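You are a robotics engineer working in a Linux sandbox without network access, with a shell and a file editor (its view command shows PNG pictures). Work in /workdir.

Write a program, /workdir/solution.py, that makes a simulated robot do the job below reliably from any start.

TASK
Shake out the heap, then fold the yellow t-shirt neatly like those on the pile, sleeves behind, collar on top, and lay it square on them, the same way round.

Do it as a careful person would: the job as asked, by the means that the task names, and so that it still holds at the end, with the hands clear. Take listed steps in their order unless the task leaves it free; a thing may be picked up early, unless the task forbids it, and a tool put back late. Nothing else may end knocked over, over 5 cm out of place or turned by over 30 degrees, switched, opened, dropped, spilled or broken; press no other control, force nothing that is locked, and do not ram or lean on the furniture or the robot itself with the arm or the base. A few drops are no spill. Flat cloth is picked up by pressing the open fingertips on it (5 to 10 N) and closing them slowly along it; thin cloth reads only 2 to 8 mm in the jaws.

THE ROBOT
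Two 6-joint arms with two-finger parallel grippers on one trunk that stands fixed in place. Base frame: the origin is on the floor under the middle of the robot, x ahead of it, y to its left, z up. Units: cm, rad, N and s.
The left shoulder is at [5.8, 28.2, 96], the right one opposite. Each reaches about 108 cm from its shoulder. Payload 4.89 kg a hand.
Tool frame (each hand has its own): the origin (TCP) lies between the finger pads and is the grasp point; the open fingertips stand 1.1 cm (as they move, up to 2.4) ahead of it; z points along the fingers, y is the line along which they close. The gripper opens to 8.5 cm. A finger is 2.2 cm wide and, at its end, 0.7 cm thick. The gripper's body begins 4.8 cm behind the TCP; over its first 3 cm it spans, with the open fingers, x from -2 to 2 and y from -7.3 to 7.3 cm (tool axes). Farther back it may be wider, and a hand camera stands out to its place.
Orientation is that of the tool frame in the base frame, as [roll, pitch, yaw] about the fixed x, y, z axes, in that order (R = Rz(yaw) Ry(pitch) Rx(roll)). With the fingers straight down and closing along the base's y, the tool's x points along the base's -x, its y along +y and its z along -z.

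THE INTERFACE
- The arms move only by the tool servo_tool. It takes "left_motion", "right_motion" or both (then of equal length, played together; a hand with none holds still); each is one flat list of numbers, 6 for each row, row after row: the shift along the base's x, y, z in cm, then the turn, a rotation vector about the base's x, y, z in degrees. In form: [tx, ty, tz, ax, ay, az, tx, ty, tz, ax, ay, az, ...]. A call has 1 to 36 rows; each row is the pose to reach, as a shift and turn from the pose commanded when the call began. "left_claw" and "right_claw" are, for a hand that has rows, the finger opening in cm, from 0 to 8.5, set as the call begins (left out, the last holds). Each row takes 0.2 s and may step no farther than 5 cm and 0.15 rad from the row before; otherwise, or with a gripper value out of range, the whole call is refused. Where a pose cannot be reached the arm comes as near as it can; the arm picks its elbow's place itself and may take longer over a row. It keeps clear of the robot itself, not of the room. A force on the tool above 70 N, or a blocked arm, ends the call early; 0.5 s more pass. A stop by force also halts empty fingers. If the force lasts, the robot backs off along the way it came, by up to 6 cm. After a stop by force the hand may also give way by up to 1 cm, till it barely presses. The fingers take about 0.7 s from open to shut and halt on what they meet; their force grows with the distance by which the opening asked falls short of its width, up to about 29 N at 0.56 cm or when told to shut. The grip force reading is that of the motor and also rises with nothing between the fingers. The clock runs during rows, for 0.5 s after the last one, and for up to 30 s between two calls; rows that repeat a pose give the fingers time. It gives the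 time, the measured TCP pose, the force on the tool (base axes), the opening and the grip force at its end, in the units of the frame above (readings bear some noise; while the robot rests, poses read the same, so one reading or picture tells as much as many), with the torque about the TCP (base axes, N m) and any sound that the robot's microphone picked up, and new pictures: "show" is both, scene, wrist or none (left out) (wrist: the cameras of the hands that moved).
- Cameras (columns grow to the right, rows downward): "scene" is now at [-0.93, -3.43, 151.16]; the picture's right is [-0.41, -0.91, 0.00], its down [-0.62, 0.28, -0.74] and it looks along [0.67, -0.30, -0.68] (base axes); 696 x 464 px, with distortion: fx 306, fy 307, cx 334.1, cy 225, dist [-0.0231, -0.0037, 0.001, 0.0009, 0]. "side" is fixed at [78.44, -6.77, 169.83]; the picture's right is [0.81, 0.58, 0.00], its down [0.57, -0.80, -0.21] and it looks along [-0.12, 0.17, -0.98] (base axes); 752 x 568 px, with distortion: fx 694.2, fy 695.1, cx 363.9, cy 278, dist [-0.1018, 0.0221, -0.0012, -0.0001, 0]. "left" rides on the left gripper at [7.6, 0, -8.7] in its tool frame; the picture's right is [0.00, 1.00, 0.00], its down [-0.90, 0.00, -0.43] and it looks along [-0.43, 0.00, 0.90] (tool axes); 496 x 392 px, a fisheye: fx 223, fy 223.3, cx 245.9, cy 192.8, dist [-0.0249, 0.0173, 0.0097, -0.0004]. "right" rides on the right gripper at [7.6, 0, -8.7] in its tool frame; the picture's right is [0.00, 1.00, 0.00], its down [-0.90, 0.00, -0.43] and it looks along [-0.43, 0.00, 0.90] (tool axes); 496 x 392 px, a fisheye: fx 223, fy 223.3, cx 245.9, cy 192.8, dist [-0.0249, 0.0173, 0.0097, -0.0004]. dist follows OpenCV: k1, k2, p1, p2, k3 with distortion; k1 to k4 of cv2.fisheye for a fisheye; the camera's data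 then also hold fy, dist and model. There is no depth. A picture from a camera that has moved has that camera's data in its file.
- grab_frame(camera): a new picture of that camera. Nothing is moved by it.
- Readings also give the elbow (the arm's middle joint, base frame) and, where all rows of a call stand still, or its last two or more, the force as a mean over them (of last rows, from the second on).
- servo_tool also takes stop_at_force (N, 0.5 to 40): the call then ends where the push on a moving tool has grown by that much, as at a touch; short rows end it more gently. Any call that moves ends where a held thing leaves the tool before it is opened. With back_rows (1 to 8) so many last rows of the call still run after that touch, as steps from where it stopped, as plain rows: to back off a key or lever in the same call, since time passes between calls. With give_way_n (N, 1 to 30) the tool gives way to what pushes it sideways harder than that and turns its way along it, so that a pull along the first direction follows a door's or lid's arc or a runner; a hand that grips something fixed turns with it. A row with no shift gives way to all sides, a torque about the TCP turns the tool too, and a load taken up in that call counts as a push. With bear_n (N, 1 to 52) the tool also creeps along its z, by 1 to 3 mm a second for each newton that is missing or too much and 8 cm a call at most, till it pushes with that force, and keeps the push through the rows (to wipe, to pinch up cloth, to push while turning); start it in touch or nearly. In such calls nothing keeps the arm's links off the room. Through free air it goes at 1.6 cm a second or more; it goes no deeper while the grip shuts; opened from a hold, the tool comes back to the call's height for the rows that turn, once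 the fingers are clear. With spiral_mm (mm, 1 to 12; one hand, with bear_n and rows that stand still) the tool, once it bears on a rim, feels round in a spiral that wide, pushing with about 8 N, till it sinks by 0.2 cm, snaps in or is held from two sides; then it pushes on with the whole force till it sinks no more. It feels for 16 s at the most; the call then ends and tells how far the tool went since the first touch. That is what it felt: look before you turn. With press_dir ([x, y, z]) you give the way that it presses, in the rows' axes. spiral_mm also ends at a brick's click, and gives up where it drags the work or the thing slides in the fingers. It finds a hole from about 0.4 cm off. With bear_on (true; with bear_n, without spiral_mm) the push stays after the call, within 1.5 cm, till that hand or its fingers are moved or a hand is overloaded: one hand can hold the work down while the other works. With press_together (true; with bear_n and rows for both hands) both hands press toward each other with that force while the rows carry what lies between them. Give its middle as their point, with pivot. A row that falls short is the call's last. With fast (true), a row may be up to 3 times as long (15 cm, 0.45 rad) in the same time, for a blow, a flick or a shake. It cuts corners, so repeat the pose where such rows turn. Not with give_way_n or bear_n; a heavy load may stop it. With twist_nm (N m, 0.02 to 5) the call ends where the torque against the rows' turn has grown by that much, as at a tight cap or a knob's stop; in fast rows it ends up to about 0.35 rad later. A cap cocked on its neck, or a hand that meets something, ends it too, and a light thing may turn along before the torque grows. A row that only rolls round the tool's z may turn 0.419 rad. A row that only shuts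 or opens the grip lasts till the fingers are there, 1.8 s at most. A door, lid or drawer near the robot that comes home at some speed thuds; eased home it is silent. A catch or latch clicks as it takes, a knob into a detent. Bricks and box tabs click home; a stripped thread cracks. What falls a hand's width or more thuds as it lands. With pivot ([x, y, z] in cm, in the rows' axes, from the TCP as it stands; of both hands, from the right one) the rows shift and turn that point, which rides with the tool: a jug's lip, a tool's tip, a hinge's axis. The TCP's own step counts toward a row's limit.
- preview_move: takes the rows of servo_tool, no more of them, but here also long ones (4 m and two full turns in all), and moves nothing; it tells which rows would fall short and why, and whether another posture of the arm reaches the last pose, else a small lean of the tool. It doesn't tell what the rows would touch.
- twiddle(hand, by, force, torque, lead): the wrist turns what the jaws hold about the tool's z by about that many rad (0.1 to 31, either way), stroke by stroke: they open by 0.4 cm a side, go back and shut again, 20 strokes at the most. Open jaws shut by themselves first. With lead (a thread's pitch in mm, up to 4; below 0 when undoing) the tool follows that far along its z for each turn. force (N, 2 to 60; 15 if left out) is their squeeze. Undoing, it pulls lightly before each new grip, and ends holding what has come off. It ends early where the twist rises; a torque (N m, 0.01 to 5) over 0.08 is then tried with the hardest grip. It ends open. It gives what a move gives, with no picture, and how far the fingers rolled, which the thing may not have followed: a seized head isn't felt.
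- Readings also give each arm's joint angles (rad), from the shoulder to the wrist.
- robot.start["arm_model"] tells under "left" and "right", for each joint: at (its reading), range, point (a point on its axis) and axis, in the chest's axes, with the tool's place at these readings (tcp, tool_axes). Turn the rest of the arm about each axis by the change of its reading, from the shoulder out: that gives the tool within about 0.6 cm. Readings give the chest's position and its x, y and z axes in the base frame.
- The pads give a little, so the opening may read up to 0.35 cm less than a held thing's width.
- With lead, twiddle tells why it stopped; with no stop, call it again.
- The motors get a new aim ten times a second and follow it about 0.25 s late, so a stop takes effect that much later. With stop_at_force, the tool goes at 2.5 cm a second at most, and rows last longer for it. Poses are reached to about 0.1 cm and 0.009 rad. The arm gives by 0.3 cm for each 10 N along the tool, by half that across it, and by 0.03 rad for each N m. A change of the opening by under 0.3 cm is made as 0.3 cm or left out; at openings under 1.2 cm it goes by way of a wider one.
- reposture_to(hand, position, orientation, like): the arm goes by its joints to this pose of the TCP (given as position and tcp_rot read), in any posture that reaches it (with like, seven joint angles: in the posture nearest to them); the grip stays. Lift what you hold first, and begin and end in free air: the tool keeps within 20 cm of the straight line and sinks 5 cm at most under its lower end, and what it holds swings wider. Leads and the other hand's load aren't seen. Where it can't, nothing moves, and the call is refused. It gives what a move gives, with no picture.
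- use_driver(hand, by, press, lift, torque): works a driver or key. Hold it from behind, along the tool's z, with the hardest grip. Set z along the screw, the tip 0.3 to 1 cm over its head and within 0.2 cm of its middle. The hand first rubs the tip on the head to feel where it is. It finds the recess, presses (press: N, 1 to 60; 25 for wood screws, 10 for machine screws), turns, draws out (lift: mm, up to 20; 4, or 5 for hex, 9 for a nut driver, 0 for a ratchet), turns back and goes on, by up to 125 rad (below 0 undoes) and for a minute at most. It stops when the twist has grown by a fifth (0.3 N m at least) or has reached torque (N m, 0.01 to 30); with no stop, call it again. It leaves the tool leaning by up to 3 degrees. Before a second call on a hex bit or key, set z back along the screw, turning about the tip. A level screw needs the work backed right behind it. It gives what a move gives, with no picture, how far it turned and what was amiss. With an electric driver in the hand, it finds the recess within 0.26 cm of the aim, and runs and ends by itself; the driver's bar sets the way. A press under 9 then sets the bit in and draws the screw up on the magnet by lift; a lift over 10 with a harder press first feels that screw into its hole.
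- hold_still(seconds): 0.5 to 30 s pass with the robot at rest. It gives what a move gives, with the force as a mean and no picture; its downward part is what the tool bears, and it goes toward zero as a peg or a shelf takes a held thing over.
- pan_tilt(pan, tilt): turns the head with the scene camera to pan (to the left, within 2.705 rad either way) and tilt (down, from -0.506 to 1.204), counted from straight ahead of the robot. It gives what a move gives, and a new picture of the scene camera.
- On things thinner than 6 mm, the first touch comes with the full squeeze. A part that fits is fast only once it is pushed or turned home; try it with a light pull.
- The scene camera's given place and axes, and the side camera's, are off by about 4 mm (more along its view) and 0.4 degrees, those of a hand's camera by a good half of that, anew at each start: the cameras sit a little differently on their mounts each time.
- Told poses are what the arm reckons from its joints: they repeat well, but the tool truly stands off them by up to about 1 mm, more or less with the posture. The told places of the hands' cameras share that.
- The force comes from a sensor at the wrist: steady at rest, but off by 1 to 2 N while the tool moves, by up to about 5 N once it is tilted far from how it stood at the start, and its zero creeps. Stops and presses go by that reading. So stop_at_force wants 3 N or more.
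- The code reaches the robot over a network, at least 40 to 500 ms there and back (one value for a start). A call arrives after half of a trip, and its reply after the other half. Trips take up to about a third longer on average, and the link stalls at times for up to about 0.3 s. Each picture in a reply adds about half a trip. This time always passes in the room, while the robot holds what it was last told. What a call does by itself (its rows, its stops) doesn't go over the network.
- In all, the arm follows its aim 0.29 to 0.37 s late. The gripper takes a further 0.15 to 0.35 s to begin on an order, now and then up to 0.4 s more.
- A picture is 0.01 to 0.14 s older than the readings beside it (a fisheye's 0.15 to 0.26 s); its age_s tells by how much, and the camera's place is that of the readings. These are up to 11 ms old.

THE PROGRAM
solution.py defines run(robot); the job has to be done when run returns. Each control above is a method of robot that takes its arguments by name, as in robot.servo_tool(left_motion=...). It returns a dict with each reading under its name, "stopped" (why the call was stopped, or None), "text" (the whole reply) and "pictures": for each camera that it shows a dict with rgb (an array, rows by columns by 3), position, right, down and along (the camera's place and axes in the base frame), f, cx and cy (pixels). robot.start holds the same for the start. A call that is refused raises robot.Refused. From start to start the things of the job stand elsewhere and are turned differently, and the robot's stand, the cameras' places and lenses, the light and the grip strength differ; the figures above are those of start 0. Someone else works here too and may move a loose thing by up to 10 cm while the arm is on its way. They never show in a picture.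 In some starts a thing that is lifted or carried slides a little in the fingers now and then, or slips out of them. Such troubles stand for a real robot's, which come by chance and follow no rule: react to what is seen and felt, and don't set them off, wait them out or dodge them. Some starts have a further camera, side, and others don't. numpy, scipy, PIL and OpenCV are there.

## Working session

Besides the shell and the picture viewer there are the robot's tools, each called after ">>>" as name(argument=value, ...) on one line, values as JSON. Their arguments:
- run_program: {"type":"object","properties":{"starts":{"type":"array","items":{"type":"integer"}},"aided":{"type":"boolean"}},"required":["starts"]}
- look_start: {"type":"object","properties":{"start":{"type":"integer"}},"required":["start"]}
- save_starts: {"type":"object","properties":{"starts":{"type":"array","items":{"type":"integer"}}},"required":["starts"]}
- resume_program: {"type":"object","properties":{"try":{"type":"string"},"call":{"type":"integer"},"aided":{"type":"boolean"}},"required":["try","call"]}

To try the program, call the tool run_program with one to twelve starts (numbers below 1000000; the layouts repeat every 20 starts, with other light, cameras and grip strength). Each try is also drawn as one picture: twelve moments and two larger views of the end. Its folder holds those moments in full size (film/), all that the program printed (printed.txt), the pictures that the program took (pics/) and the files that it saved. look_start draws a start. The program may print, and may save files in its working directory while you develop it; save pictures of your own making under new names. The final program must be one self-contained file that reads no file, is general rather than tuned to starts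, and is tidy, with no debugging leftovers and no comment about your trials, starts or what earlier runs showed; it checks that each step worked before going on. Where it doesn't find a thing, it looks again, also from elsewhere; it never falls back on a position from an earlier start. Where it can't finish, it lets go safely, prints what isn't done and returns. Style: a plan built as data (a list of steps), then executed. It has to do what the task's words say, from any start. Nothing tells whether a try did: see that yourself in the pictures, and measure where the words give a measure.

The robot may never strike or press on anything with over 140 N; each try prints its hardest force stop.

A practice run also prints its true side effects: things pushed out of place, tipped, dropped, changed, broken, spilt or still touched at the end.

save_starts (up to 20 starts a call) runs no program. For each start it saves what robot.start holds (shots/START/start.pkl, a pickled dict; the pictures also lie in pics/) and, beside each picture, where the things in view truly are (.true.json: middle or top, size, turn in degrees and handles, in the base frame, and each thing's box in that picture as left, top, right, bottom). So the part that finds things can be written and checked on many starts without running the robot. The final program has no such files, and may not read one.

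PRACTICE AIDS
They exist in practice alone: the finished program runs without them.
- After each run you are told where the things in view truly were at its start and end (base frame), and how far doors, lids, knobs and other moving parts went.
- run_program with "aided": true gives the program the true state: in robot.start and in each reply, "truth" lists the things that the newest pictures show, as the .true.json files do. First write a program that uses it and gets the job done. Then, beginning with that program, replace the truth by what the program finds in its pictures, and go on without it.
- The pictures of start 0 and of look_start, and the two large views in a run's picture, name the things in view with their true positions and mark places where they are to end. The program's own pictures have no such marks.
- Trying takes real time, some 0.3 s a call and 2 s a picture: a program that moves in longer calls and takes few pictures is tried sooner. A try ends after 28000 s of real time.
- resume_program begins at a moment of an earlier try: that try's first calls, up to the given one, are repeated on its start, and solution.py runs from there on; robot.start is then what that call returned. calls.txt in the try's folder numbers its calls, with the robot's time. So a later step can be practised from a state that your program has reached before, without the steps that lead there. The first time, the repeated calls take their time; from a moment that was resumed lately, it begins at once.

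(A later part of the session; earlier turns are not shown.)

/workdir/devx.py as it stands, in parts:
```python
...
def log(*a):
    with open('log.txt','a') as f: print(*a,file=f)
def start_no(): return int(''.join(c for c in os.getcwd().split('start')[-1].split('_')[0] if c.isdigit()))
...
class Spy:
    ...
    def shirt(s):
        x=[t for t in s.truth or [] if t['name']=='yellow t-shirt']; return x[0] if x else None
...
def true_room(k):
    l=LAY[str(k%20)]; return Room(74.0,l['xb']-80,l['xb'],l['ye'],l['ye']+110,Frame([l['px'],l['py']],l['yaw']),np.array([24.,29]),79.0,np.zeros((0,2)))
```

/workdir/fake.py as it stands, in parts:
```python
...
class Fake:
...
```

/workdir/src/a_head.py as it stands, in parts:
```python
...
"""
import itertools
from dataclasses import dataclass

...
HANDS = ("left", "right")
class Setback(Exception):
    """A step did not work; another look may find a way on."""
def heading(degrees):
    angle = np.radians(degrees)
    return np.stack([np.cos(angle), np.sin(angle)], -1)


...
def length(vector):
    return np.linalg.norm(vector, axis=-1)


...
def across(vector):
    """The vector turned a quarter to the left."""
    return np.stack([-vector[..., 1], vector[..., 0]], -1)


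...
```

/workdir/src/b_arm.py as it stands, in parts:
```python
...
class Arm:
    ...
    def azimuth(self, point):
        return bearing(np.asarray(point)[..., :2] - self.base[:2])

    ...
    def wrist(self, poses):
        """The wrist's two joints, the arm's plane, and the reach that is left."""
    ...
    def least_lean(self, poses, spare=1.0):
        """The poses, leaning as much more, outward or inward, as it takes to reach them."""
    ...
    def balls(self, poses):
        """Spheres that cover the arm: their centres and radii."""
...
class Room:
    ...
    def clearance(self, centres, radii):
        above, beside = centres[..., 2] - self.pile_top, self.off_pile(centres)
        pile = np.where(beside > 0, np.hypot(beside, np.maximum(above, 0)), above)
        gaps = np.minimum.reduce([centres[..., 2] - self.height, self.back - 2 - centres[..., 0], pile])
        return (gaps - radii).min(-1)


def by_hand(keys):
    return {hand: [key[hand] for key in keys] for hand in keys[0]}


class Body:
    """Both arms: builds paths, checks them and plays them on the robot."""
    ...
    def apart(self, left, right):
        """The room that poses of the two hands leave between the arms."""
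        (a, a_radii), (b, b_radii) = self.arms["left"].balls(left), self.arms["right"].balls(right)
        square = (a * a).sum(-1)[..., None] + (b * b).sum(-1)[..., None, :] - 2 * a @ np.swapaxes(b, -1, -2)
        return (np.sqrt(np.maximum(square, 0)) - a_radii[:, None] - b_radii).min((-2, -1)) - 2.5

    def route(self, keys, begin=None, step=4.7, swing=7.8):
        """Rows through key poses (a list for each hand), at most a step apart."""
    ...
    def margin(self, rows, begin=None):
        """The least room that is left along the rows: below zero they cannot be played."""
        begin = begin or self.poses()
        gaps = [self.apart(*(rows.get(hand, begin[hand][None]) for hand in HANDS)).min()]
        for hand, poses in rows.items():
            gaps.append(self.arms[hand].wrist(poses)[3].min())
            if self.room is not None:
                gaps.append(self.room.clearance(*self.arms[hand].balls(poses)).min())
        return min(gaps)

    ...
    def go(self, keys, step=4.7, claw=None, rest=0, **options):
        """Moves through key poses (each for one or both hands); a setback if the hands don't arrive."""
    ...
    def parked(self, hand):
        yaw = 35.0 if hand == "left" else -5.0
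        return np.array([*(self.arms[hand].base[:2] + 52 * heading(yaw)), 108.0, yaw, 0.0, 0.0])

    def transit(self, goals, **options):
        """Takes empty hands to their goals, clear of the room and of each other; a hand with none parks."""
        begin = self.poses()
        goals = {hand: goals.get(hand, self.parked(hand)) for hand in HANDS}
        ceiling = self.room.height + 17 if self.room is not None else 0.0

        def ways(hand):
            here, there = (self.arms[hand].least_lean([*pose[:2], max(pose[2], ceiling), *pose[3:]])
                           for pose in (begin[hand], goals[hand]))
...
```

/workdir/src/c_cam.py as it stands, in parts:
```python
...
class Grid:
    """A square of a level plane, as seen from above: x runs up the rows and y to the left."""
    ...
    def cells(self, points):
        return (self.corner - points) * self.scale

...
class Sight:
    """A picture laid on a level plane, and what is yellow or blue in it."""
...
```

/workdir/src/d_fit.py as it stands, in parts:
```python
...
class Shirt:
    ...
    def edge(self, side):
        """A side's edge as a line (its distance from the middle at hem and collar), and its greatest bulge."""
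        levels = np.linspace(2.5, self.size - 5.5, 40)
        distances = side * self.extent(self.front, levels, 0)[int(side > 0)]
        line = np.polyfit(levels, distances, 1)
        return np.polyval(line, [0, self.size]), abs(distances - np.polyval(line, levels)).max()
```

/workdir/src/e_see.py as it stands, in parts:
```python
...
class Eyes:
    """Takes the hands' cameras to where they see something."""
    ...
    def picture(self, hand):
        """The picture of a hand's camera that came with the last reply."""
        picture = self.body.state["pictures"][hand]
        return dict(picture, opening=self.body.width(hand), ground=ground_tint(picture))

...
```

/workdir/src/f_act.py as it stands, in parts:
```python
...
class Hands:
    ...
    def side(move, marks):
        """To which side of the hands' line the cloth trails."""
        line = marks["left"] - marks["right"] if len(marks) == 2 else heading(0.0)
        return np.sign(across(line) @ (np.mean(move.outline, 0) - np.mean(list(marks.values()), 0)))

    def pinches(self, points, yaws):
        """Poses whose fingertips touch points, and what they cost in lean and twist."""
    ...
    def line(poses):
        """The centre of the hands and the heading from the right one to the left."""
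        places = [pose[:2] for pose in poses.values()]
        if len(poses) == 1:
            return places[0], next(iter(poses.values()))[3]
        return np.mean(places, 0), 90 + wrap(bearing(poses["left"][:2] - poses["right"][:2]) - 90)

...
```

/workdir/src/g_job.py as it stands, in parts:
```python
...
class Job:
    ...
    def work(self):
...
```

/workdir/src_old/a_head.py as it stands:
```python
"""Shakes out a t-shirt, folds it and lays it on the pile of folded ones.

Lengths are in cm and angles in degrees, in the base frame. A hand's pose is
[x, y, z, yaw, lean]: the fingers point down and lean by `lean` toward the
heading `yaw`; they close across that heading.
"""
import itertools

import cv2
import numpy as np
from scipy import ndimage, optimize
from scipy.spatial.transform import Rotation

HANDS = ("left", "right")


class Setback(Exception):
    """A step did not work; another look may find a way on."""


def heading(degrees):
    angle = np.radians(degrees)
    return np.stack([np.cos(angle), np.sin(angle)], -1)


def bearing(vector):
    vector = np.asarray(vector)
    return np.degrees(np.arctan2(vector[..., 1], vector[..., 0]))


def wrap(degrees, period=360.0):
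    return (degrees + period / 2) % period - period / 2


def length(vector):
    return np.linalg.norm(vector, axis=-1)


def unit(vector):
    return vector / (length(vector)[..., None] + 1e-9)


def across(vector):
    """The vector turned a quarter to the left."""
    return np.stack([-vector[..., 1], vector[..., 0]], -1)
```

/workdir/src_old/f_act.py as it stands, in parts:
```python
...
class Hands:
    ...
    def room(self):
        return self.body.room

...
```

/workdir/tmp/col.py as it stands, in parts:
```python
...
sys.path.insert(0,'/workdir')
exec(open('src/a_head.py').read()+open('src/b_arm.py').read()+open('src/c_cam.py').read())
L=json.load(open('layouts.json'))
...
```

```bash
cd /workdir; python3 - <<'E'
p='src/b_arm.py'; s=open(p).read()
i=s.index("    def transit(")
s=s[:i]+'''    def stations(self, hand, begin, goal):
        """Where an empty hand may pass: over its start, over its goal, and at places to its own side."""
        arm, floor = self.arms[hand], self.room.height + 17 if self.room is not None else 0.0
        ends = [np.array([*pose[:2], max(pose[2], floor), *pose[3:]]) for pose in (begin, goal)]
        asides = [[*(pose[:2] + 20 * arm.side * across(heading(arm.azimuth(pose)))), pose[2] + 4, pose[3], 0, 0]
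                  for pose in ends]
        return arm.least_lean([*ends, self.parked(hand), *asides])

    def transit(self, goals, **options):
        """Takes empty hands to their goals by the shortest clear way; a hand that has no goal parks."""
        begin = self.poses()
        goals = {hand: goals.get(hand, self.parked(hand)) for hand in HANDS}
        stations = [self.stations(hand, begin[hand], goals[hand]) for hand in HANDS]
        rows = [np.maximum(length(gaps[..., :3]) / 4.7, length(gaps[..., 3:]) / 7.8)
                for gaps in (poses[:, None] - poses for poses in stations)]

        def key(node):
            return {hand: poses[k] for hand, poses, k in zip(HANDS, stations, node)}

        def time(a, b):
            return 1 + max(rows[0][a[0], b[0]], rows[1][a[1], b[1]])

        nodes, goal = set(itertools.product(range(len(stations[0])), repeat=2)), (1, 1)
        queue = [(0.0, 0.0, [(0, 0)], 0.0)]
        while True:
            guess, cost, path, squeeze = heapq.heappop(queue)
            if path[-1] not in nodes:
                continue
            if squeeze is None:
                start = key(path[-2])
                squeeze = max(-self.margin(self.route(by_hand([key(path[-1])]), start), start) - 0.2, 0)
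                heapq.heappush(queue, (guess + 60 * squeeze, cost + 60 * squeeze, path, squeeze))
            elif squeeze > 1.5:
                raise Setback("there is no clear way for the arms")
            elif path[-1] == goal:
                break
            else:
                nodes.remove(path[-1])
                for node in nodes:
                    reached = cost + time(path[-1], node)
                    heapq.heappush(queue, (reached + time(node, goal) - (node == goal), reached, path + [node], None))
        keys = [begin]
        for poses in (*map(key, path), goals):
            if max(abs(poses[hand] - keys[-1][hand]).max() for hand in HANDS) > 0.3:
                keys.append(poses)
        return self.go(keys[1:] or [goals], **options)
'''
open(p,'w').write(s)
p='src/a_head.py'; s=open(p).read()
s=s.replace("import itertools\n","import heapq\nimport itertools\n")
open(p,'w').write(s)
E
(python3 tmp/dry.py 'range(0,10)' > tmp/d0.txt 2>&1 &) ; time python3 tmp/dry.py 'range(10,20)' > tmp/d1.txt 2>&1; sleep 12; cat tmp/d0.txt tmp/d1.txt | cut -c1-330
```

```text
0 181 A 15>10+ [0/0] L30/0 m1.2 0.2s | B 90>68+ [0/0 0/0] L24/0 m1.2 0.4s | C 141>90- [0/0 0/0] L66/6 m0.6 1.2s | D 105>90- [0/0 0/0] L30/0 m1.7 0.4s | E 87>87+ [0/0 0/0] L0/0 m2.6 0.2s | F -1>91- [0/0 0/14] L24/0 m0.4 0.5s
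1 179 A 17>20+ [0/0] L24/0 m1.1 0.2s | B 100>75+ [0/0 0/0] L24/0 m1.2 0.4s | C 149>90- [0/0 0/0] L66/6 m1.5 1.1s | D 105>90- [0/0 0/0] L30/0 m1.1 0.4s | E 87>87+ [0/0 0/0] L0/0 m2.6 0.2s | F -1>93- [0/0 0/14] L18/0 m-0.2 0.6s
2 170 A 0>0+ [0/0] L6/0 m0.8 0.2s | B 79>75+ [0/0 0/0] L18/0 m0.7 0.4s | Ch 75>52- [0/0 0/0] L36/6 m1.0 1.0s | D 143>98- [0/0 30/25] L36/0 m0.8 0.5s | E 95>95+ [0/0 0/0] L0/0 m2.6 0.2s | F 6>88- [0/0 0/14] L15/0 m0.4 0.7s
3 177 A 7>10+ [0/0] L24/0 m1.4 0.2s | B 90>82+ [0/0 0/0] L24/0 m0.9 0.4s | C 156>82- [0/0 0/0] L48/0 m0.9 0.9s | D 98>98- [0/0 0/0] L42/0 m1.1 0.6s | E 95>95+ [0/0 0/0] L0/0 m2.6 0.2s | F 6>103- [0/0 0/15] L18/0 m0.4 0.4s
4 177 A 33>30+ [0/0] L30/0 m2.1 0.2s | B 109>90+ [0/0 0/0] L18/0 m0.9 0.7s | Ch 90>52- [0/0 0/0] L30/18 m1.0 1.1s | D 144>98- [0/0 0/0] L24/0 m1.1 0.4s | E 95>95+ [0/0 0/0] L0/0 m2.6 0.2s | F 6>88- [0/0 0/10] L12/0 m0.7 0.5s
5 173 A 12>10+ [0/0] L12/0 m1.0 0.2s | B 90>75+ [0/0 0/0] L24/0 m0.8 0.4s | C 149>98- [0/0 0/0] L72/12 m1.1 0.9s | D 113>90- [0/0 0/0] L30/0 m0.6 0.3s | E 87>87+ [0/0 0/0] L0/0 m2.6 0.2s | F -1>82- [0/0 0/15] L15/0 m0.3 0.4s
TF {'left': [59.0, 41.0, 115.0, -1.0, 0.0, 0.0], 'right': [58.0, -47.0, 108.0, -5.0, 0.0, 0.0]} {'right': [38.0, 31.0, 86.0, 180.0, 0.0, 0.0], 'left': [79.0, 32.0, 86.0, -0.0, 0.0, 0.0]}
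TF {'left': [66.0, 46.0, 110.0, -42.0, 0.0, 0.0], 'right': [58.0, -47.0, 108.0, -5.0, -0.0, -0.0]} {'left': [79.0, 55.0, 86.0, 21.0, 5.0, 2.0], 'right': [41.0, 41.0, 86.0, 21.0, 1.0, 3.0]}
6 159 A 13>10+ [0/0] L30/0 m1.5 0.2s | B 90>75+ [0/0 0/0] L18/0 m1.7 0.3s | Ch 75>90- [0/0 0/0] L66/0 m0.8 0.6s | D 1>15+ [0/0 0/0] L54/0 m-0.1 1.9s | SETBACK there is no clear way for the arms | D 15>22+ [0/0 0/0] L48/0 m-0.0 1.4s | E 20>20- [0/5 0/0] L6/0 m0.4 0.2s | SETBACK there is no clear way for the arms | F 111>85- [0/0 
7 177 A 6>10+ [0/0] L24/0 m1.5 0.2s | B 90>90+ [0/0 0/0] L18/0 m1.3 0.4s | Ch 90>52- [0/0 0/0] L30/12 m1.1 1.1s | D 144>105- [0/0 0/0] L48/0 m0.9 0.4s | E 102>102+ [0/0 0/0] L0/0 m1.4 0.2s | F 14>92- [0/0 0/10] L12/0 m1.0 0.3s
8 170 A 11>10+ [0/0] L18/0 m1.6 0.2s | B 90>75+ [0/0 0/0] L24/6 m1.0 0.4s | C 149>82- [0/0 0/10] L48/0 m0.8 0.8s | D 98>90- [0/0 0/0] L36/0 m0.8 0.5s | E 87>87+ [0/0 0/0] L0/0 m2.6 0.1s | F -1>83- [0/5 0/10] L18/0 m0.4 0.4s
9 172 A -10>10+ [0/0] L18/0 m1.0 0.2s | B 90>68+ [0/0 0/0] L30/6 m0.9 0.4s | C 141>90- [0/0 7/15] L54/0 m0.8 0.8s | D 105>90- [0/0 0/0] L30/0 m0.7 0.4s | E 87>87+ [0/0 0/0] L0/0 m2.6 0.2s | F -1>99- [0/0 0/14] L18/0 m0.4 0.4s
10 168 A 3>0+ [0/0] L24/0 m0.8 0.2s | B 79>90+ [0/0 0/0] L30/24 m1.1 0.4s | C 163>75- [0/0 30/30] L66/0 m0.1 1.0s | D 90>90- [0/0 0/0] L42/0 m0.8 0.6s | E 87>87+ [0/0 0/0] L0/0 m1.9 0.1s | F -1>90- [0/5 0/10] L18/0 m0.4 0.4s
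11 174 A 22>20+ [0/0] L30/0 m1.5 0.2s | B 100>82+ [0/0 0/0] L18/0 m1.2 0.4s | Ch 82>52- [0/0 0/0] L30/12 m1.0 1.0s | D 144>105- [0/0 0/5] L48/0 m0.8 0.5s | E 102>102+ [0/0 0/0] L0/0 m0.9 0.2s | F 14>91- [0/0 0/10] L12/0 m0.4 0.4s
12 177 A 0>0+ [0/0] L42/0 m1.0 0.2s | B 79>75+ [0/0 0/0] L24/0 m1.7 0.4s | Ch 75>45- [0/0 0/0] L30/0 m0.9 0.8s | D 136>105- [0/0 0/0] L42/0 m1.0 0.6s | E 102>102+ [0/0 0/0] L0/0 m2.6 0.1s | F 14>92- [0/5 0/10] L18/0 m0.1 0.4s
13 169 A -7>-10+ [0/0] L18/0 m1.2 0.2s | B 69>90+ [0/0 0/0] L48/48 m0.4 0.4s | Ch 90>98- [0/0 0/0] L66/0 m1.0 1.3s | D 9>30+ [0/0 0/0] L24/0 m0.5 0.5s | E 27>27- [0/0 0/0] L0/0 m2.6 0.1s | F 118>76- [0/0 7/20] L54/54 m0.1 0.2s
14 174 A 29>10+ [0/0] L12/0 m0.8 0.2s | B 90>75+ [0/0 0/0] L24/6 m1.1 0.4s | Ch 75>60- [0/0 0/5] L54/54 m0.5 1.0s | D 150>90- [0/0 67/45] L48/0 m0.6 0.5s | E 87>87+ [0/0 0/0] L0/0 m2.6 0.2s | F -1>87- [0/0 0/15] L15/0 m0.4 0.4s
TF {'left': [86.0, 10.0, 100.0, -21.0, 3.0, -1.0], 'right': [58.0, -47.0, 108.0, -5.0, 0.0, 0.0]} {'left': [91.0, 11.0, 86.0, -6.0, 3.0, -1.0], 'right': [73.0, 13.0, 86.0, -6.0, 15.0, -2.0]}
15 145 A 3>10+ [0/0] L18/0 m1.4 0.2s | B 90>75+ [0/0 0/0] L24/6 m0.8 0.4s | C 149>68- [0/0 7/10] L36/0 m0.9 0.9s | D 80>82+ [0/0 0/0] L12/12 m0.1 0.4s | E 85>85- [0/0 0/0] L0/0 m1.6 0.2s | F -6>80- [0/0 0/15] L30/0 m0.4 0.6s | SETBACK there is no clear way for the arms
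16 171 A 34>10+ [0/0] L18/0 m1.3 0.2s | B 90>98+ [0/0 0/0] L30/30 m0.5 0.3s | C 171>75- [0/0 45/30] L78/0 m0.1 0.8s | D 90>90- [0/0 0/0] L42/0 m0.8 0.5s | E 87>87+ [0/0 0/0] L0/0 m2.3 0.1s | F -1>92- [0/0 0/15] L18/0 m0.3 0.4s
17 171 A -10>0+ [0/0] L12/0 m2.0 0.2s | B 79>75+ [0/0 0/0] L24/0 m1.4 0.3s | Ch 75>52- [0/0 0/0] L36/6 m0.8 1.0s | D 143>98- [0/0 22/25] L36/0 m0.8 0.4s | E 95>95+ [0/0 0/0] L0/0 m2.6 0.2s | F 6>89- [0/0 0/15] L15/0 m0.4 0.6s
18 170 A -0>10+ [0/0] L24/0 m1.1 0.2s | B 90>90+ [0/0 0/0] L24/24 m0.9 0.4s | Ch 90>0- [0/0 0/0] L72/42 m-0.2 1.7s | D 91>90- [0/0 0/0] L48/0 m1.2 0.5s | E 87>87+ [0/0 0/0] L0/0 m1.0 0.1s | F -1>87- [0/4 0/10] L18/0 m0.4 0.3s
19 178 A 26>30+ [0/0] L18/0 m1.1 0.2s | B 109>75+ [0/0 0/0] L12/0 m0.8 0.3s | Ch 75>52- [0/0 0/0] L30/24 m0.9 0.7s | D 144>90- [0/0 7/10] L30/0 m0.8 0.4s | E 87>87+ [0/0 0/0] L0/0 m2.6 0.2s | F -1>75- [0/0 0/15] L15/0 m0.4 0.6s
real	0m36.017s
user	0m34.662s
sys	0m1.189s
```

```bash
cd /workdir; cat > tmp/tf.py <<'E'
import os,glob,sys
os.chdir('/workdir/tmp'); exec(open('/workdir/devx.py').read())
sys.path.insert(0,'/workdir'); from fake import Fake
for f in sorted(glob.glob('tf_*.pkl')):
    k,begin,goals=pickle.load(open(f,'rb')); b=Body(Fake(k)); b.room=true_room(k)
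    if len(goals)<2: continue
    st={h:b.stations(h,begin[h],goals[h]) for h in HANDS}
    print(f,'goal apart',b.apart(goals['left'],goals['right']),'raised',b.apart(st['left'][1],st['right'][1]))
    print(b.apart(st['left'][:,None],st['right'][None]).round(1))
    for h in HANDS: print(h,b.arms[h].wrist(st[h])[3].round(1),b.room.clearance(*b.arms[h].balls(st[h])).round(1)); print(st[h].round())
E
python3 tmp/tf.py
```

```text
tf_15_5.pkl goal apart -0.533435887628178 raised -1.8378056214285774
[[40.  -1.2 40.  41.4 -0.3]
 [39.9 -1.8 39.9 41.8  1.1]
 [45.1 30.5 45.1 47.2 38.7]
 [40.1  9.5 40.1 42.9 18.5]
 [40.1 10.6 40.1 42.9 19.4]]
left [ 1.8  1.9 20.   2.3  1.4] [ 7.5  3.5 13.6  2.7 -1.6]
[[ 86.  10. 100. -21.   3.  -1.]
 [ 91.  11.  91.  -6.   6.  -2.]
 [ 49.  72. 108.  35.   0.   0.]
 [ 94.  29. 104. -21.  12.  -2.]
 [ 98.  30.  95.  -6.  12.  -2.]]
right [20.   7.5 20.  20.   2.3] [14.  14.  14.  14.   8.8]
[[ 58. -47. 108.  -5.   0.   0.]
 [ 73.  13.  91.  -6.  15.  -2.]
 [ 58. -47. 108.  -5.   0.   0.]
 [ 56. -66. 112.  -5.   0.   0.]
 [ 86.  -2.  95.  -6.   5.   3.]]
tf_6_3.pkl goal apart -0.3475562902988516 raised -1.7759446352373596
[[40.   9.1 40.  43.   4.6]
 [40.1 -1.8 40.1 42.9  1.8]
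 [45.1  6.  45.1 47.2 22.7]
 [42.3  5.9 42.3 44.6 22.4]
 [40.6 -2.7 40.6 43.1 10.9]]
left [20.  15.8 20.  15.5 11.9] [14. 14. 14. 14. 14.]
[[ 59.  41. 115.  -1.   0.   0.]
 [ 79.  32.  91.  -0.   0.   0.]
 [ 49.  72. 108.  35.   0.   0.]
 [ 60.  61. 119.  -1.   0.   0.]
 [ 81.  52.  95.  -0.   0.   0.]]
right [20.   9.5 20.  20.   5.9] [14. 14. 14. 14. 14.]
[[ 58. -47. 108.  -5.   0.   0.]
 [ 38.  31.  91. 180.   0.   0.]
 [ 58. -47. 108.  -5.   0.   0.]
 [ 56. -66. 112.  -5.   0.   0.]
 [ 56.  23.  95. 180.   0.   0.]]
tf_6_5.pkl goal apart -1.8296918273939822 raised -2.2071098483886322
[[40.5  6.4 40.5 43.1  4.4]
 [40.8 -2.2 40.8 43.3  9. ]
 [45.1  4.4 45.1 47.2 20.8]
 [42.3  2.9 42.3 44.6 18.6]
 [42.5 -2.6 42.5 44.8 12. ]]
left [18.8 17.  20.  13.7 11. ] [14. 14. 14. 14. 14.]
[[ 66.  46. 110. -42.   0.   0.]
 [ 79.  55.  91.  21.   5.   2.]
 [ 49.  72. 108.  35.   0.   0.]
 [ 65.  66. 114. -42.   0.   0.]
 [ 76.  75.  95.  21.   0.   0.]]
right [20.   1.9 20.  20.   1.4] [14. 14. 14. 14. 14.]
[[ 58. -47. 108.  -5.  -0.  -0.]
 [ 41.  41.  91.  21.   2.   6.]
 [ 58. -47. 108.  -5.   0.   0.]
 [ 56. -66. 112.  -5.   0.   0.]
 [ 59.  34.  95.  21.   7.  10.]]
```

```bash
cd /workdir; sed -i 's/self.room.height + 17 if self.room/self.room.height + 12 if self.room/' src/b_arm.py
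python3 tmp/dry.py '(6,13,14,15)' | cut -c1-330
cat > solution.py <<'E'
exec(open('/workdir/devx.py').read())
exec(open('/workdir/devrun.py').read())
E
cat > devrun.py <<'E'
CAP=300
def variant(k):
    g=globals(); v=(k//20)
    g['F_GRIP']=[(1.1,0,3.5),(0.2,0,5),(0.8,90,4)][v%3]; g['HEM_COST']=[-4.0,3.0][(v//3)%2]
    log('variant',g['F_GRIP'],g['HEM_COST'])
class Stop(Exception): pass
def run(robot):
    spy=Spy(robot); k=start_no(); variant(k); cnt=[0]
    def save(kind,sight,extra=None,draw=None):
        cnt[0]+=1; n='%02d_%s'%(cnt[0],kind); im=sight.image.clip(0,255).astype(np.uint8)[...,::-1].copy(); im[~sight.seen]//=2
        pickle.dump(dict(picture=sight.picture,truth=spy.truth,corner=sight.grid.corner,size=sight.grid.size,scale=sight.grid.scale,height=sight.height,room=vars(job.room)|{'board':vars(job.room.board)},call=spy.n),open(n+'.pkl','wb'))
        cv2.putText(im,'%d %s #%d'%(k,n,spy.n),(3,14),0,.45,(255,255,255),1)
        return n,im
    def px(g,P): return tuple(int(v) for v in g.cells(np.asarray(P,float))[::-1])
    _choose=Job.choose
    def choose(self,shirt):
        n,im=save('look',shirt.sight); g=shirt.grid
        log(f'LOOK {n} area {shirt.area:.0f} print {shirt.print} yaw {shirt.print_yaw} size {shirt.size:.1f} flat {shirt.flat}',*([[np.round(x,1).tolist() for x in shirt.edge(s)] for s in SIDES] if shirt.front else []))
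        if shirt.front: cv2.line(im,px(g,shirt.front.out([0,0])),px(g,shirt.front.out([0,shirt.size])),(0,160,0),1,cv2.LINE_AA)
        cv2.imwrite(n+'.png',im)
        if spy.q['t']>CAP: raise Stop()
        r=_choose(self,shirt); number,move,way=r
        log('STEP','ABCDEF'[number],'pts',move.points.round(1).tolist(),'marks',np.round(move.marks,1).tolist(),'pinch',{h:p.round().tolist() for h,p in way.pinches.items()},'centre',way.centre.round(),'angle',round(way.angle),'side',way.side,'span',round(way.span,1))
        for p in move.points: cv2.circle(im,px(g,p),3,(255,0,0),1,cv2.LINE_AA)
        cv2.putText(im,'ABCDEF'[number],(3,34),0,.7,(255,255,255),2); cv2.imwrite(n+'.png',im)
        return r
    Job.choose=choose
    _vp=Eyes.view_pile
    def vp(self):
        r=_vp(self); room=self.body.room; pic=self.picture([h for h in HANDS if length(self.body.pose(h)[:2]-room.board.origin)==min(length(self.body.pose(x)[:2]-room.board.origin) for x in HANDS)][0])
        s=Sight(Grid(room.board.origin,24,8),pic,room.pile_top-.8); n,im=save('pile',s)
        cv2.polylines(im,[np.array([px(s.grid,p) for p in r[0].out(box(r[1]))])],True,(0,0,255),1,cv2.LINE_AA); cv2.imwrite(n+'.png',im)
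        log('PILE',r[0].origin.round(1),round(r[0].yaw,1),r[1].round(1),r[2],'top',room.pile_top); return r
    Eyes.view_pile=vp
    _rec=Job.recover
    def rec(self):
        log('RECOVER',sys.exc_info()[1]); return _rec(self)
    Job.recover=rec
    job=Job(spy)
    try:
        r=job.work(); log('RESULT',r); print('RESULT',r)
    except Stop: log('CAPPED'); print('CAPPED')
    except Exception as e:
        log(traceback.format_exc()); print('ERR',repr(e))
    log('END t',spy.q['t'],[t for t in spy.truth or [] if 'shirt' in t['name']])
E
python3 - <<'E'
import json
L=json.load(open('/workdir/layouts.json'))
for k,v in L.items(): print(k,v)
E
```

```text
TF {'left': [66.0, 46.0, 110.0, -42.0, 0.0, 0.0], 'right': [58.0, -47.0, 108.0, -5.0, -0.0, -0.0]} {'left': [79.0, 55.0, 86.0, 21.0, 5.0, 2.0], 'right': [41.0, 41.0, 86.0, 21.0, 1.0, 3.0]}
6 187 A 13>10+ [0/0] L30/0 m1.5 0.2s | B 90>75+ [0/0 0/0] L18/0 m1.7 0.4s | Ch 75>90- [0/0 0/0] L66/0 m0.8 0.9s | D 1>15+ [0/0 0/0] L54/0 m-0.1 2.5s | D 15>22+ [0/0 0/0] L48/0 m-0.0 1.7s | E 20>20- [0/5 0/0] L6/0 m0.4 0.3s | SETBACK there is no clear way for the arms | F 111>85- [0/0 0/25] L25/0 m1.4 0.3s
13 166 A -7>-10+ [0/0] L18/0 m1.2 0.2s | B 69>90+ [0/0 0/0] L48/48 m0.4 0.5s | Ch 90>98- [0/0 0/0] L66/0 m1.0 1.6s | D 9>30+ [0/0 0/0] L24/0 m0.5 0.7s | E 27>27- [0/0 0/0] L0/0 m2.6 0.1s | F 118>76- [0/0 7/20] L54/54 m0.1 0.3s
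TF {'left': [43.0, 87.0, 87.0, 60.0, -19.0, 15.0], 'right': [25.0, 56.0, 87.0, 60.0, -18.0, 51.0]} {'left': [51.0, 59.0, 110.0, 21.0, 0.0, 0.0]}
14 165 A 29>10+ [0/0] L12/0 m0.8 0.3s | B 90>75+ [0/0 0/0] L24/6 m1.1 0.5s | Ch 75>60- [0/0 0/5] L54/54 m0.5 1.1s | LOOKFAIL {'left': array([ 43.,  87.,  87.,  60., -19.,  15.]), 'right': array([ 25.,  56.,  87.,  60., -18.,  51.])} | D 150>90- [0/0 67/45] L48/0 m0.6 0.6s | E 87>87+ [0/0 0/0] L0/0 m2.6 0.2s | F -1>87- [0/0 0/15]
15 165 A 3>10+ [0/0] L18/0 m1.4 0.2s | B 90>75+ [0/0 0/0] L24/6 m0.8 0.5s | C 149>68- [0/0 7/10] L36/0 m0.9 1.2s | D 80>82+ [0/0 0/0] L12/12 m0.1 0.5s | E 85>85- [0/0 0/0] L0/0 m1.6 0.2s | F -6>80- [0/0 0/15] L30/0 m0.4 0.9s
0 {'px': 49.0, 'py': 13.5, 'yaw': 1.0, 'xb': 108.0, 'ye': -25.0}
1 {'px': 48.8, 'py': 10.8, 'yaw': 3.0, 'xb': 108.8, 'ye': -24.7}
2 {'px': 40.9, 'py': 12.5, 'yaw': -2.0, 'xb': 103.4, 'ye': -20.0}
3 {'px': 47.4, 'py': 12.4, 'yaw': 13.0, 'xb': 109.4, 'ye': -25.1}
4 {'px': 41.7, 'py': -0.4, 'yaw': -2.0, 'xb': 102.7, 'ye': -31.9}
5 {'px': 43.4, 'py': 18.5, 'yaw': -8.0, 'xb': 101.4, 'ye': -20.0}
6 {'px': 52.0, 'py': 5.3, 'yaw': -5.0, 'xb': 113.0, 'ye': -24.7}
7 {'px': 46.3, 'py': -0.4, 'yaw': 2.0, 'xb': 108.8, 'ye': -30.4}
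8 {'px': 44.6, 'py': 20.8, 'yaw': -7.0, 'xb': 108.6, 'ye': -10.2}
9 {'px': 45.6, 'py': 20.6, 'yaw': 9.0, 'xb': 102.6, 'ye': -19.9}
10 {'px': 49.4, 'py': 23.9, 'yaw': 0.0, 'xb': 108.4, 'ye': -9.100000000000001}
11 {'px': 46.8, 'py': 1.9, 'yaw': 1.0, 'xb': 108.8, 'ye': -29.1}
12 {'px': 51.3, 'py': -2.6, 'yaw': 2.0, 'xb': 113.8, 'ye': -40.1}
13 {'px': 43.1, 'py': 60.7, 'yaw': -14.0, 'xb': 102.6, 'ye': 19.700000000000003}
14 {'px': 46.8, 'py': 19.9, 'yaw': -3.0, 'xb': 101.8, 'ye': -18.6}
15 {'px': 42.1, 'py': 23.6, 'yaw': -10.0, 'xb': 101.6, 'ye': -14.899999999999999}
16 {'px': 49.2, 'py': 25.0, 'yaw': 2.0, 'xb': 110.2, 'ye': -14.0}
17 {'px': 39.9, 'py': 11.8, 'yaw': -1.0, 'xb': 102.4, 'ye': -20.2}
18 {'px': 46.9, 'py': 35.9, 'yaw': -3.0, 'xb': 107.4, 'ye': -5.600000000000001}
19 {'px': 41.8, 'py': 8.1, 'yaw': -15.0, 'xb': 102.3, 'ye': -29.9}
```

```bash
cd /workdir; sed -i 's/self.room.height + 12 if self.room/self.room.height + 14 if self.room/; s/gaps = \[self.apart(\*(rows.get/gaps = [0.7 * self.apart(*(rows.get/; s/pose\[2\] + 4, pose\[3\], 0, 0\]/pose[2] + 8, pose[3], 0, 0]/' src/b_arm.py
python3 tmp/dry.py '(6,13,14,15)' | cut -c1-330
```

```text
6 175 A 13>10+ [0/0] L30/0 m1.5 0.2s | B 90>75+ [0/0 0/0] L18/0 m1.7 0.5s | Ch 75>90- [0/0 0/0] L66/0 m0.8 0.9s | D 1>22+ [0/0 0/0] L42/0 m-0.2 1.4s | E 20>20- [0/5 0/0] L6/6 m0.5 0.3s | F 111>85- [0/0 0/25] L25/0 m1.0 0.3s
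13 168 A -7>-10+ [0/0] L18/0 m1.2 0.2s | B 69>90+ [0/0 0/0] L48/48 m0.4 0.4s | Ch 90>98- [0/0 0/0] L66/0 m1.0 1.4s | D 9>30+ [0/0 0/0] L24/0 m0.4 0.6s | E 27>27- [0/0 0/0] L0/0 m2.6 0.1s | F 118>76- [0/0 7/20] L54/54 m0.0 0.3s
14 176 A 29>10+ [0/0] L12/0 m0.8 0.2s | B 90>75+ [0/0 0/0] L24/6 m0.8 0.5s | Ch 75>60- [0/0 0/5] L54/54 m0.3 1.1s | D 150>90- [0/0 67/45] L48/0 m0.6 0.6s | E 87>87+ [0/0 0/0] L0/0 m2.6 0.2s | F -1>87- [0/0 0/15] L15/0 m0.3 0.5s
15 167 A 3>10+ [0/0] L18/0 m1.4 0.2s | B 90>75+ [0/0 0/0] L24/6 m0.5 0.5s | C 149>68- [0/0 7/10] L36/0 m0.9 1.1s | D 80>82+ [0/0 0/0] L12/12 m0.1 0.5s | E 85>85- [0/0 0/0] L0/0 m1.6 0.2s | F -6>80- [0/0 0/15] L30/0 m0.3 0.8s
```

>>> run_program(starts=[200,221,242,263,284,305,207,228,249,271,292,317], aided=true)

```text
start 200: the program ran to its end; ended at 204 s after 65 calls; force stops 0; side effects: none; picture: runs/009_start200/film.png
truly, at the start (base frame, cm): yellow t-shirt middle [81.3, -6.7, 77.5], its own corners (two of the hem, then the upper outer ends) [[81.1, 1.3, 74.2], [83.6, -6.2, 74.2], [71.6, -9.4, 74.1], [87.9, 0.0, 74.3]], the middle of its top edge [77.0, -16.5, 74.2], 18% lying open; folded yellow t-shirt middle [48.5, 13.1, 77.9], turned -88.0 degrees; folded yellow t-shirt middle [49.4, 13.7, 75.8], turned -90.0 degrees; shirt board middle [49.0, 13.4, 74.4], turned -89.0 degrees
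truly, at the end (base frame, cm): yellow t-shirt middle [49.1, 52.5, 74.6], its own corners (two of the hem, then the upper outer ends) [[58.1, 81.0, 74.3], [27.5, 67.2, 74.7], [31.6, 35.2, 75.6], [75.5, 50.3, 74.2]], the middle of its top edge [55.8, 33.1, 74.2], 86% lying open; folded yellow t-shirt middle [48.5, 13.1, 77.9], turned -88.0 degrees; folded yellow t-shirt middle [49.4, 13.7, 75.8], turned -90.0 degrees; shirt board middle [49.0, 13.4, 74.4], turned -89.0 degrees
ERR Setback('a move fell short')

start 221: the program ran to its end; ended at 328 s after 95 calls; force stops 0; side effects: none; picture: runs/009_start221/film.png
truly, at the start (base frame, cm): yellow t-shirt middle [77.6, -9.1, 77.5], its own corners (two of the hem, then the upper outer ends) [[77.1, -1.1, 74.2], [79.9, -8.5, 74.2], [68.0, -12.1, 74.1], [84.0, -2.2, 74.3]], the middle of its top edge [73.7, -19.0, 74.2], 18% lying open; folded yellow t-shirt middle [48.2, 10.4, 77.9], turned -86.0 degrees; folded yellow t-shirt middle [49.4, 11.2, 75.8], turned -89.0 degrees; shirt board middle [48.8, 10.8, 74.4], turned -87.0 degrees
truly, at the end (base frame, cm): yellow t-shirt middle [81.4, 1.3, 74.5], its own corners (two of the hem, then the upper outer ends) [[97.2, 24.9, 74.2], [67.4, 28.0, 74.2], [79.5, -6.6, 74.1], [101.1, -11.9, 74.1]], the middle of its top edge [77.4, -20.9, 74.2], 79% lying open; folded yellow t-shirt middle [48.2, 10.4, 77.9], turned -86.0 degrees; folded yellow t-shirt middle [49.4, 11.2, 75.8], turned -89.0 degrees; shirt board middle [48.8, 10.8, 74.4], turned -87.0 degrees
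lay it flat, face up: a move fell short
lay it flat, face up: a move fell short
CAPPED

start 242: the program ran to its end; ended at 272 s after 84 calls; force stops 0; side effects: none; picture: runs/009_start242/film.png
truly, at the start (base frame, cm): yellow t-shirt middle [73.2, -1.3, 77.5], its own corners (two of the hem, then the upper outer ends) [[75.1, 6.5, 74.2], [75.6, -1.4, 74.2], [63.1, -1.3, 74.1], [81.3, 3.4, 74.3]], the middle of its top edge [66.5, -9.6, 74.2], 18% lying open; folded yellow t-shirt middle [40.3, 12.3, 77.9], turned -90.0 degrees; folded yellow t-shirt middle [41.2, 12.5, 75.8], turned -93.0 degrees; shirt board middle [40.9, 12.5, 74.4], turned -92.0 degrees
truly, at the end (base frame, cm): yellow t-shirt middle [40.6, 11.6, 79.8], its own corners (two of the hem, then the upper outer ends) [[52.4, 21.6, 79.7], [49.6, 0.9, 77.5], [48.7, 8.7, 79.7], [47.0, 13.1, 79.5]], the middle of its top edge [52.2, 11.2, 79.4], 33% lying open; folded yellow t-shirt middle [40.1, 12.2, 77.9], turned -91.0 degrees; folded yellow t-shirt middle [41.0, 12.5, 75.8], turned -93.0 degrees; shirt board middle [40.9, 12.5, 74.4], turned -92.0 degrees
RESULT False

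start 263: the program ran to its end; ended at 298 s after 100 calls; force stops 0; side effects: none; picture: runs/009_start263/film.png
truly, at the start (base frame, cm): yellow t-shirt middle [78.8, -8.9, 77.5], its own corners (two of the hem, then the upper outer ends) [[79.7, -0.9, 74.2], [81.2, -8.7, 74.2], [68.8, -10.1, 74.1], [86.4, -3.2, 74.3]], the middle of its top edge [73.3, -17.9, 74.2], 18% lying open; folded yellow t-shirt middle [47.0, 11.9, 77.9], turned -76.0 degrees; folded yellow t-shirt middle [48.0, 13.2, 75.8], turned -78.0 degrees; shirt board middle [47.4, 12.3, 74.4], turned -77.0 degrees
truly, at the end (base frame, cm): yellow t-shirt middle [46.9, 51.7, 74.5], its own corners (two of the hem, then the upper outer ends) [[60.9, 79.3, 74.2], [27.4, 73.9, 74.4], [26.1, 39.9, 75.0], [65.7, 42.6, 74.1]], the middle of its top edge [49.7, 29.5, 74.2], 92% lying open; folded yellow t-shirt middle [48.0, 13.2, 75.8], turned -78.0 degrees; folded yellow t-shirt middle [47.0, 11.9, 77.9], turned -76.0 degrees; shirt board middle [47.4, 12.3, 74.4], turned -77.0 degrees
lay it flat, face up: a move fell short
ERR Setback('a move fell short')

start 284: the program ran to its end; ended at 326 s after 111 calls; force stops 0; side effects: none; picture: runs/009_start284/film.png
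truly, at the start (base frame, cm): yellow t-shirt middle [75.6, -11.3, 77.5], its own corners (two of the hem, then the upper outer ends) [[73.0, -3.7, 74.2], [77.7, -10.1, 74.2], [67.2, -16.8, 74.1], [79.9, -2.9, 74.3]], the middle of its top edge [74.6, -21.9, 74.2], 18% lying open; folded yellow t-shirt middle [41.1, -0.7, 77.9], turned -91.0 degrees
truly, at the end (base frame, cm): yellow t-shirt middle [60.0, 41.0, 75.0], its own corners (two of the hem, then the upper outer ends) [[47.7, 60.6, 74.5], [37.4, 41.3, 74.4], [58.7, 25.8, 74.7], [75.8, 45.0, 74.1]], the middle of its top edge [72.1, 30.6, 74.1], 70% lying open
CAPPED

start 305: the program ran to its end; ended at 337 s after 103 calls; force stops 0; side effects: none; picture: runs/009_start305/film.png
truly, at the start (base frame, cm): yellow t-shirt middle [75.1, 7.2, 77.5], its own corners (two of the hem, then the upper outer ends) [[75.3, 15.2, 74.2], [77.5, 7.6, 74.2], [65.2, 5.2, 74.1], [82.1, 13.5, 74.3]], the middle of its top edge [70.2, -2.3, 74.2], 18% lying open; folded yellow t-shirt middle [42.8, 18.3, 77.9], turned -97.0 degrees; folded yellow t-shirt middle [43.7, 18.0, 75.8], turned -99.0 degrees; shirt board middle [43.4, 18.5, 74.4], turned -98.0 degrees
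truly, at the end (base frame, cm): yellow t-shirt middle [58.6, 50.2, 74.7], its own corners (two of the hem, then the upper outer ends) [[45.6, 74.0, 74.5], [74.1, 76.0, 75.0], [53.2, 47.1, 75.0], [37.8, 35.4, 74.4]], the middle of its top edge [65.3, 27.1, 74.5], 70% lying open
CAPPED

start 207: the program ran to its end; ended at 335 s after 108 calls; force stops 0; side effects: none; picture: runs/009_start207/film.png
truly, at the start (base frame, cm): yellow t-shirt middle [80.1, -4.8, 77.5], its own corners (two of the hem, then the upper outer ends) [[81.2, 3.2, 74.2], [82.5, -4.6, 74.2], [70.1, -5.8, 74.1], [87.8, 0.7, 74.3]], the middle of its top edge [74.3, -13.7, 74.2], 18% lying open; folded yellow t-shirt middle [45.7, -0.7, 77.9], turned -87.0 degrees; folded yellow t-shirt middle [46.7, -0.1, 75.8], turned -90.0 degrees
truly, at the end (base frame, cm): yellow t-shirt middle [53.4, 37.9, 74.8], its own corners (two of the hem, then the upper outer ends) [[51.2, 63.0, 74.2], [39.3, 54.5, 74.2], [36.8, 24.3, 75.7], [55.6, 27.4, 74.1]], the middle of its top edge [62.9, 17.8, 74.6], 69% lying open
CAPPED

start 228: the program ran to its end; ended at 100 s after 36 calls; force stops 0; side effects: paint tee is still touched; picture: runs/009_start228/film.png
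truly, at the start (base frame, cm): yellow t-shirt middle [80.8, 13.4, 77.5], its own corners (two of the hem, then the upper outer ends) [[80.9, 21.4, 74.2], [83.2, 13.8, 74.2], [70.9, 11.3, 74.1], [87.7, 19.8, 74.3]], the middle of its top edge [76.0, 3.9, 74.2], 18% lying open; folded yellow t-shirt middle [44.1, 20.6, 77.9], turned -96.0 degrees; folded yellow t-shirt middle [45.0, 20.3, 75.8], turned -99.0 degrees; shirt board middle [44.6, 20.8, 74.4], turned -97.0 degrees
truly, at the end (base frame, cm): yellow t-shirt middle [40.1, 82.2, 91.1], its own corners (two of the hem, then the upper outer ends) [[34.3, 80.3, 83.6], [38.5, 84.0, 74.1], [43.7, 86.5, 74.8], [41.5, 86.4, 118.4]], the middle of its top edge [41.2, 88.3, 93.3], 11% lying open
spread the shirt: a move fell short
ERR Setback('a move fell short')

start 249: the program ran to its end; ended at 315 s after 103 calls; force stops 0; side effects: none; picture: runs/009_start249/film.png
truly, at the start (base frame, cm): yellow t-shirt middle [75.0, -4.1, 77.5], its own corners (two of the hem, then the upper outer ends) [[78.2, 3.2, 74.2], [77.3, -4.6, 74.2], [65.0, -2.2, 74.1], [83.8, -1.0, 74.3]], the middle of its top edge [66.8, -11.0, 74.2], 18% lying open; folded yellow t-shirt middle [45.1, 20.3, 77.9], turned -80.0 degrees; folded yellow t-shirt middle [46.3, 21.5, 75.8], turned -83.0 degrees; shirt board middle [45.6, 20.6, 74.4], turned -81.0 degrees
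truly, at the end (base frame, cm): yellow t-shirt middle [77.9, 14.3, 74.6], its own corners (two of the hem, then the upper outer ends) [[62.0, 38.8, 74.9], [93.6, 38.8, 74.2], [96.2, 8.0, 74.1], [56.6, -1.3, 75.4]], the middle of its top edge [80.7, -5.9, 74.2], 87% lying open
CAPPED

start 271: the program ran to its end; ended at 307 s after 99 calls; force stops 0; side effects: none; picture: runs/009_start271/film.png
truly, at the start (base frame, cm): yellow t-shirt middle [81.6, -7.6, 77.5], its own corners (two of the hem, then the upper outer ends) [[80.4, 0.3, 74.2], [83.9, -6.8, 74.2], [72.3, -11.5, 74.1], [87.4, -0.2, 74.3]], the middle of its top edge [78.6, -17.9, 74.2], 18% lying open; folded yellow t-shirt middle [46.3, 1.7, 77.9], turned -88.0 degrees; folded yellow t-shirt middle [47.2, 2.2, 75.8], turned -90.0 degrees; shirt board middle [46.8, 2.0, 74.4], turned -89.0 degrees
truly, at the end (base frame, cm): yellow t-shirt middle [78.2, 9.5, 74.5], its own corners (two of the hem, then the upper outer ends) [[86.4, 37.0, 74.2], [66.1, 32.5, 74.2], [82.9, -0.5, 74.5], [96.7, 1.1, 74.1]], the middle of its top edge [80.0, -12.6, 74.2], 73% lying open
CAPPED

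start 292: the program ran to its end; ended at 310 s after 100 calls; force stops 0; side effects: none; picture: runs/009_start292/film.png
truly, at the start (base frame, cm): yellow t-shirt middle [82.8, -17.0, 77.5], its own corners (two of the hem, then the upper outer ends) [[84.6, -9.2, 74.2], [85.2, -17.1, 74.2], [72.7, -17.2, 74.1], [90.9, -12.3, 74.3]], the middle of its top edge [76.2, -25.4, 74.2], 18% lying open; folded yellow t-shirt middle [50.8, -2.9, 77.9], turned -86.0 degrees; folded yellow t-shirt middle [51.8, -2.2, 75.8], turned -89.0 degrees; shirt board middle [51.3, -2.6, 74.4], turned -88.0 degrees
truly, at the end (base frame, cm): yellow t-shirt middle [62.6, 37.8, 74.5], its own corners (two of the hem, then the upper outer ends) [[58.4, 67.6, 74.3], [33.3, 42.3, 74.4], [58.9, 19.6, 74.7], [80.1, 42.4, 74.1]], the middle of its top edge [76.8, 23.5, 74.3], 88% lying open
CAPPED

start 317: the program ran to its end; ended at 301 s after 87 calls; force stops 0; side effects: none; picture: runs/009_start317/film.png
truly, at the start (base frame, cm): yellow t-shirt middle [77.1, 1.3, 77.5], its own corners (two of the hem, then the upper outer ends) [[80.3, 8.7, 74.2], [79.4, 0.8, 74.2], [67.1, 3.1, 74.1], [85.9, 4.5, 74.3]], the middle of its top edge [69.0, -5.6, 74.2], 18% lying open; folded yellow t-shirt middle [39.3, 11.5, 77.9], turned -90.0 degrees; folded yellow t-shirt middle [40.2, 11.9, 75.8], turned -92.0 degrees; shirt board middle [39.9, 11.8, 74.4], turned -91.0 degrees
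truly, at the end (base frame, cm): yellow t-shirt middle [41.3, 47.6, 74.7], its own corners (two of the hem, then the upper outer ends) [[52.4, 70.2, 76.7], [30.0, 72.0, 74.2], [42.0, 38.6, 75.0], [63.2, 38.4, 74.5]], the middle of its top edge [38.7, 25.3, 74.2], 72% lying open
CAPPED
```

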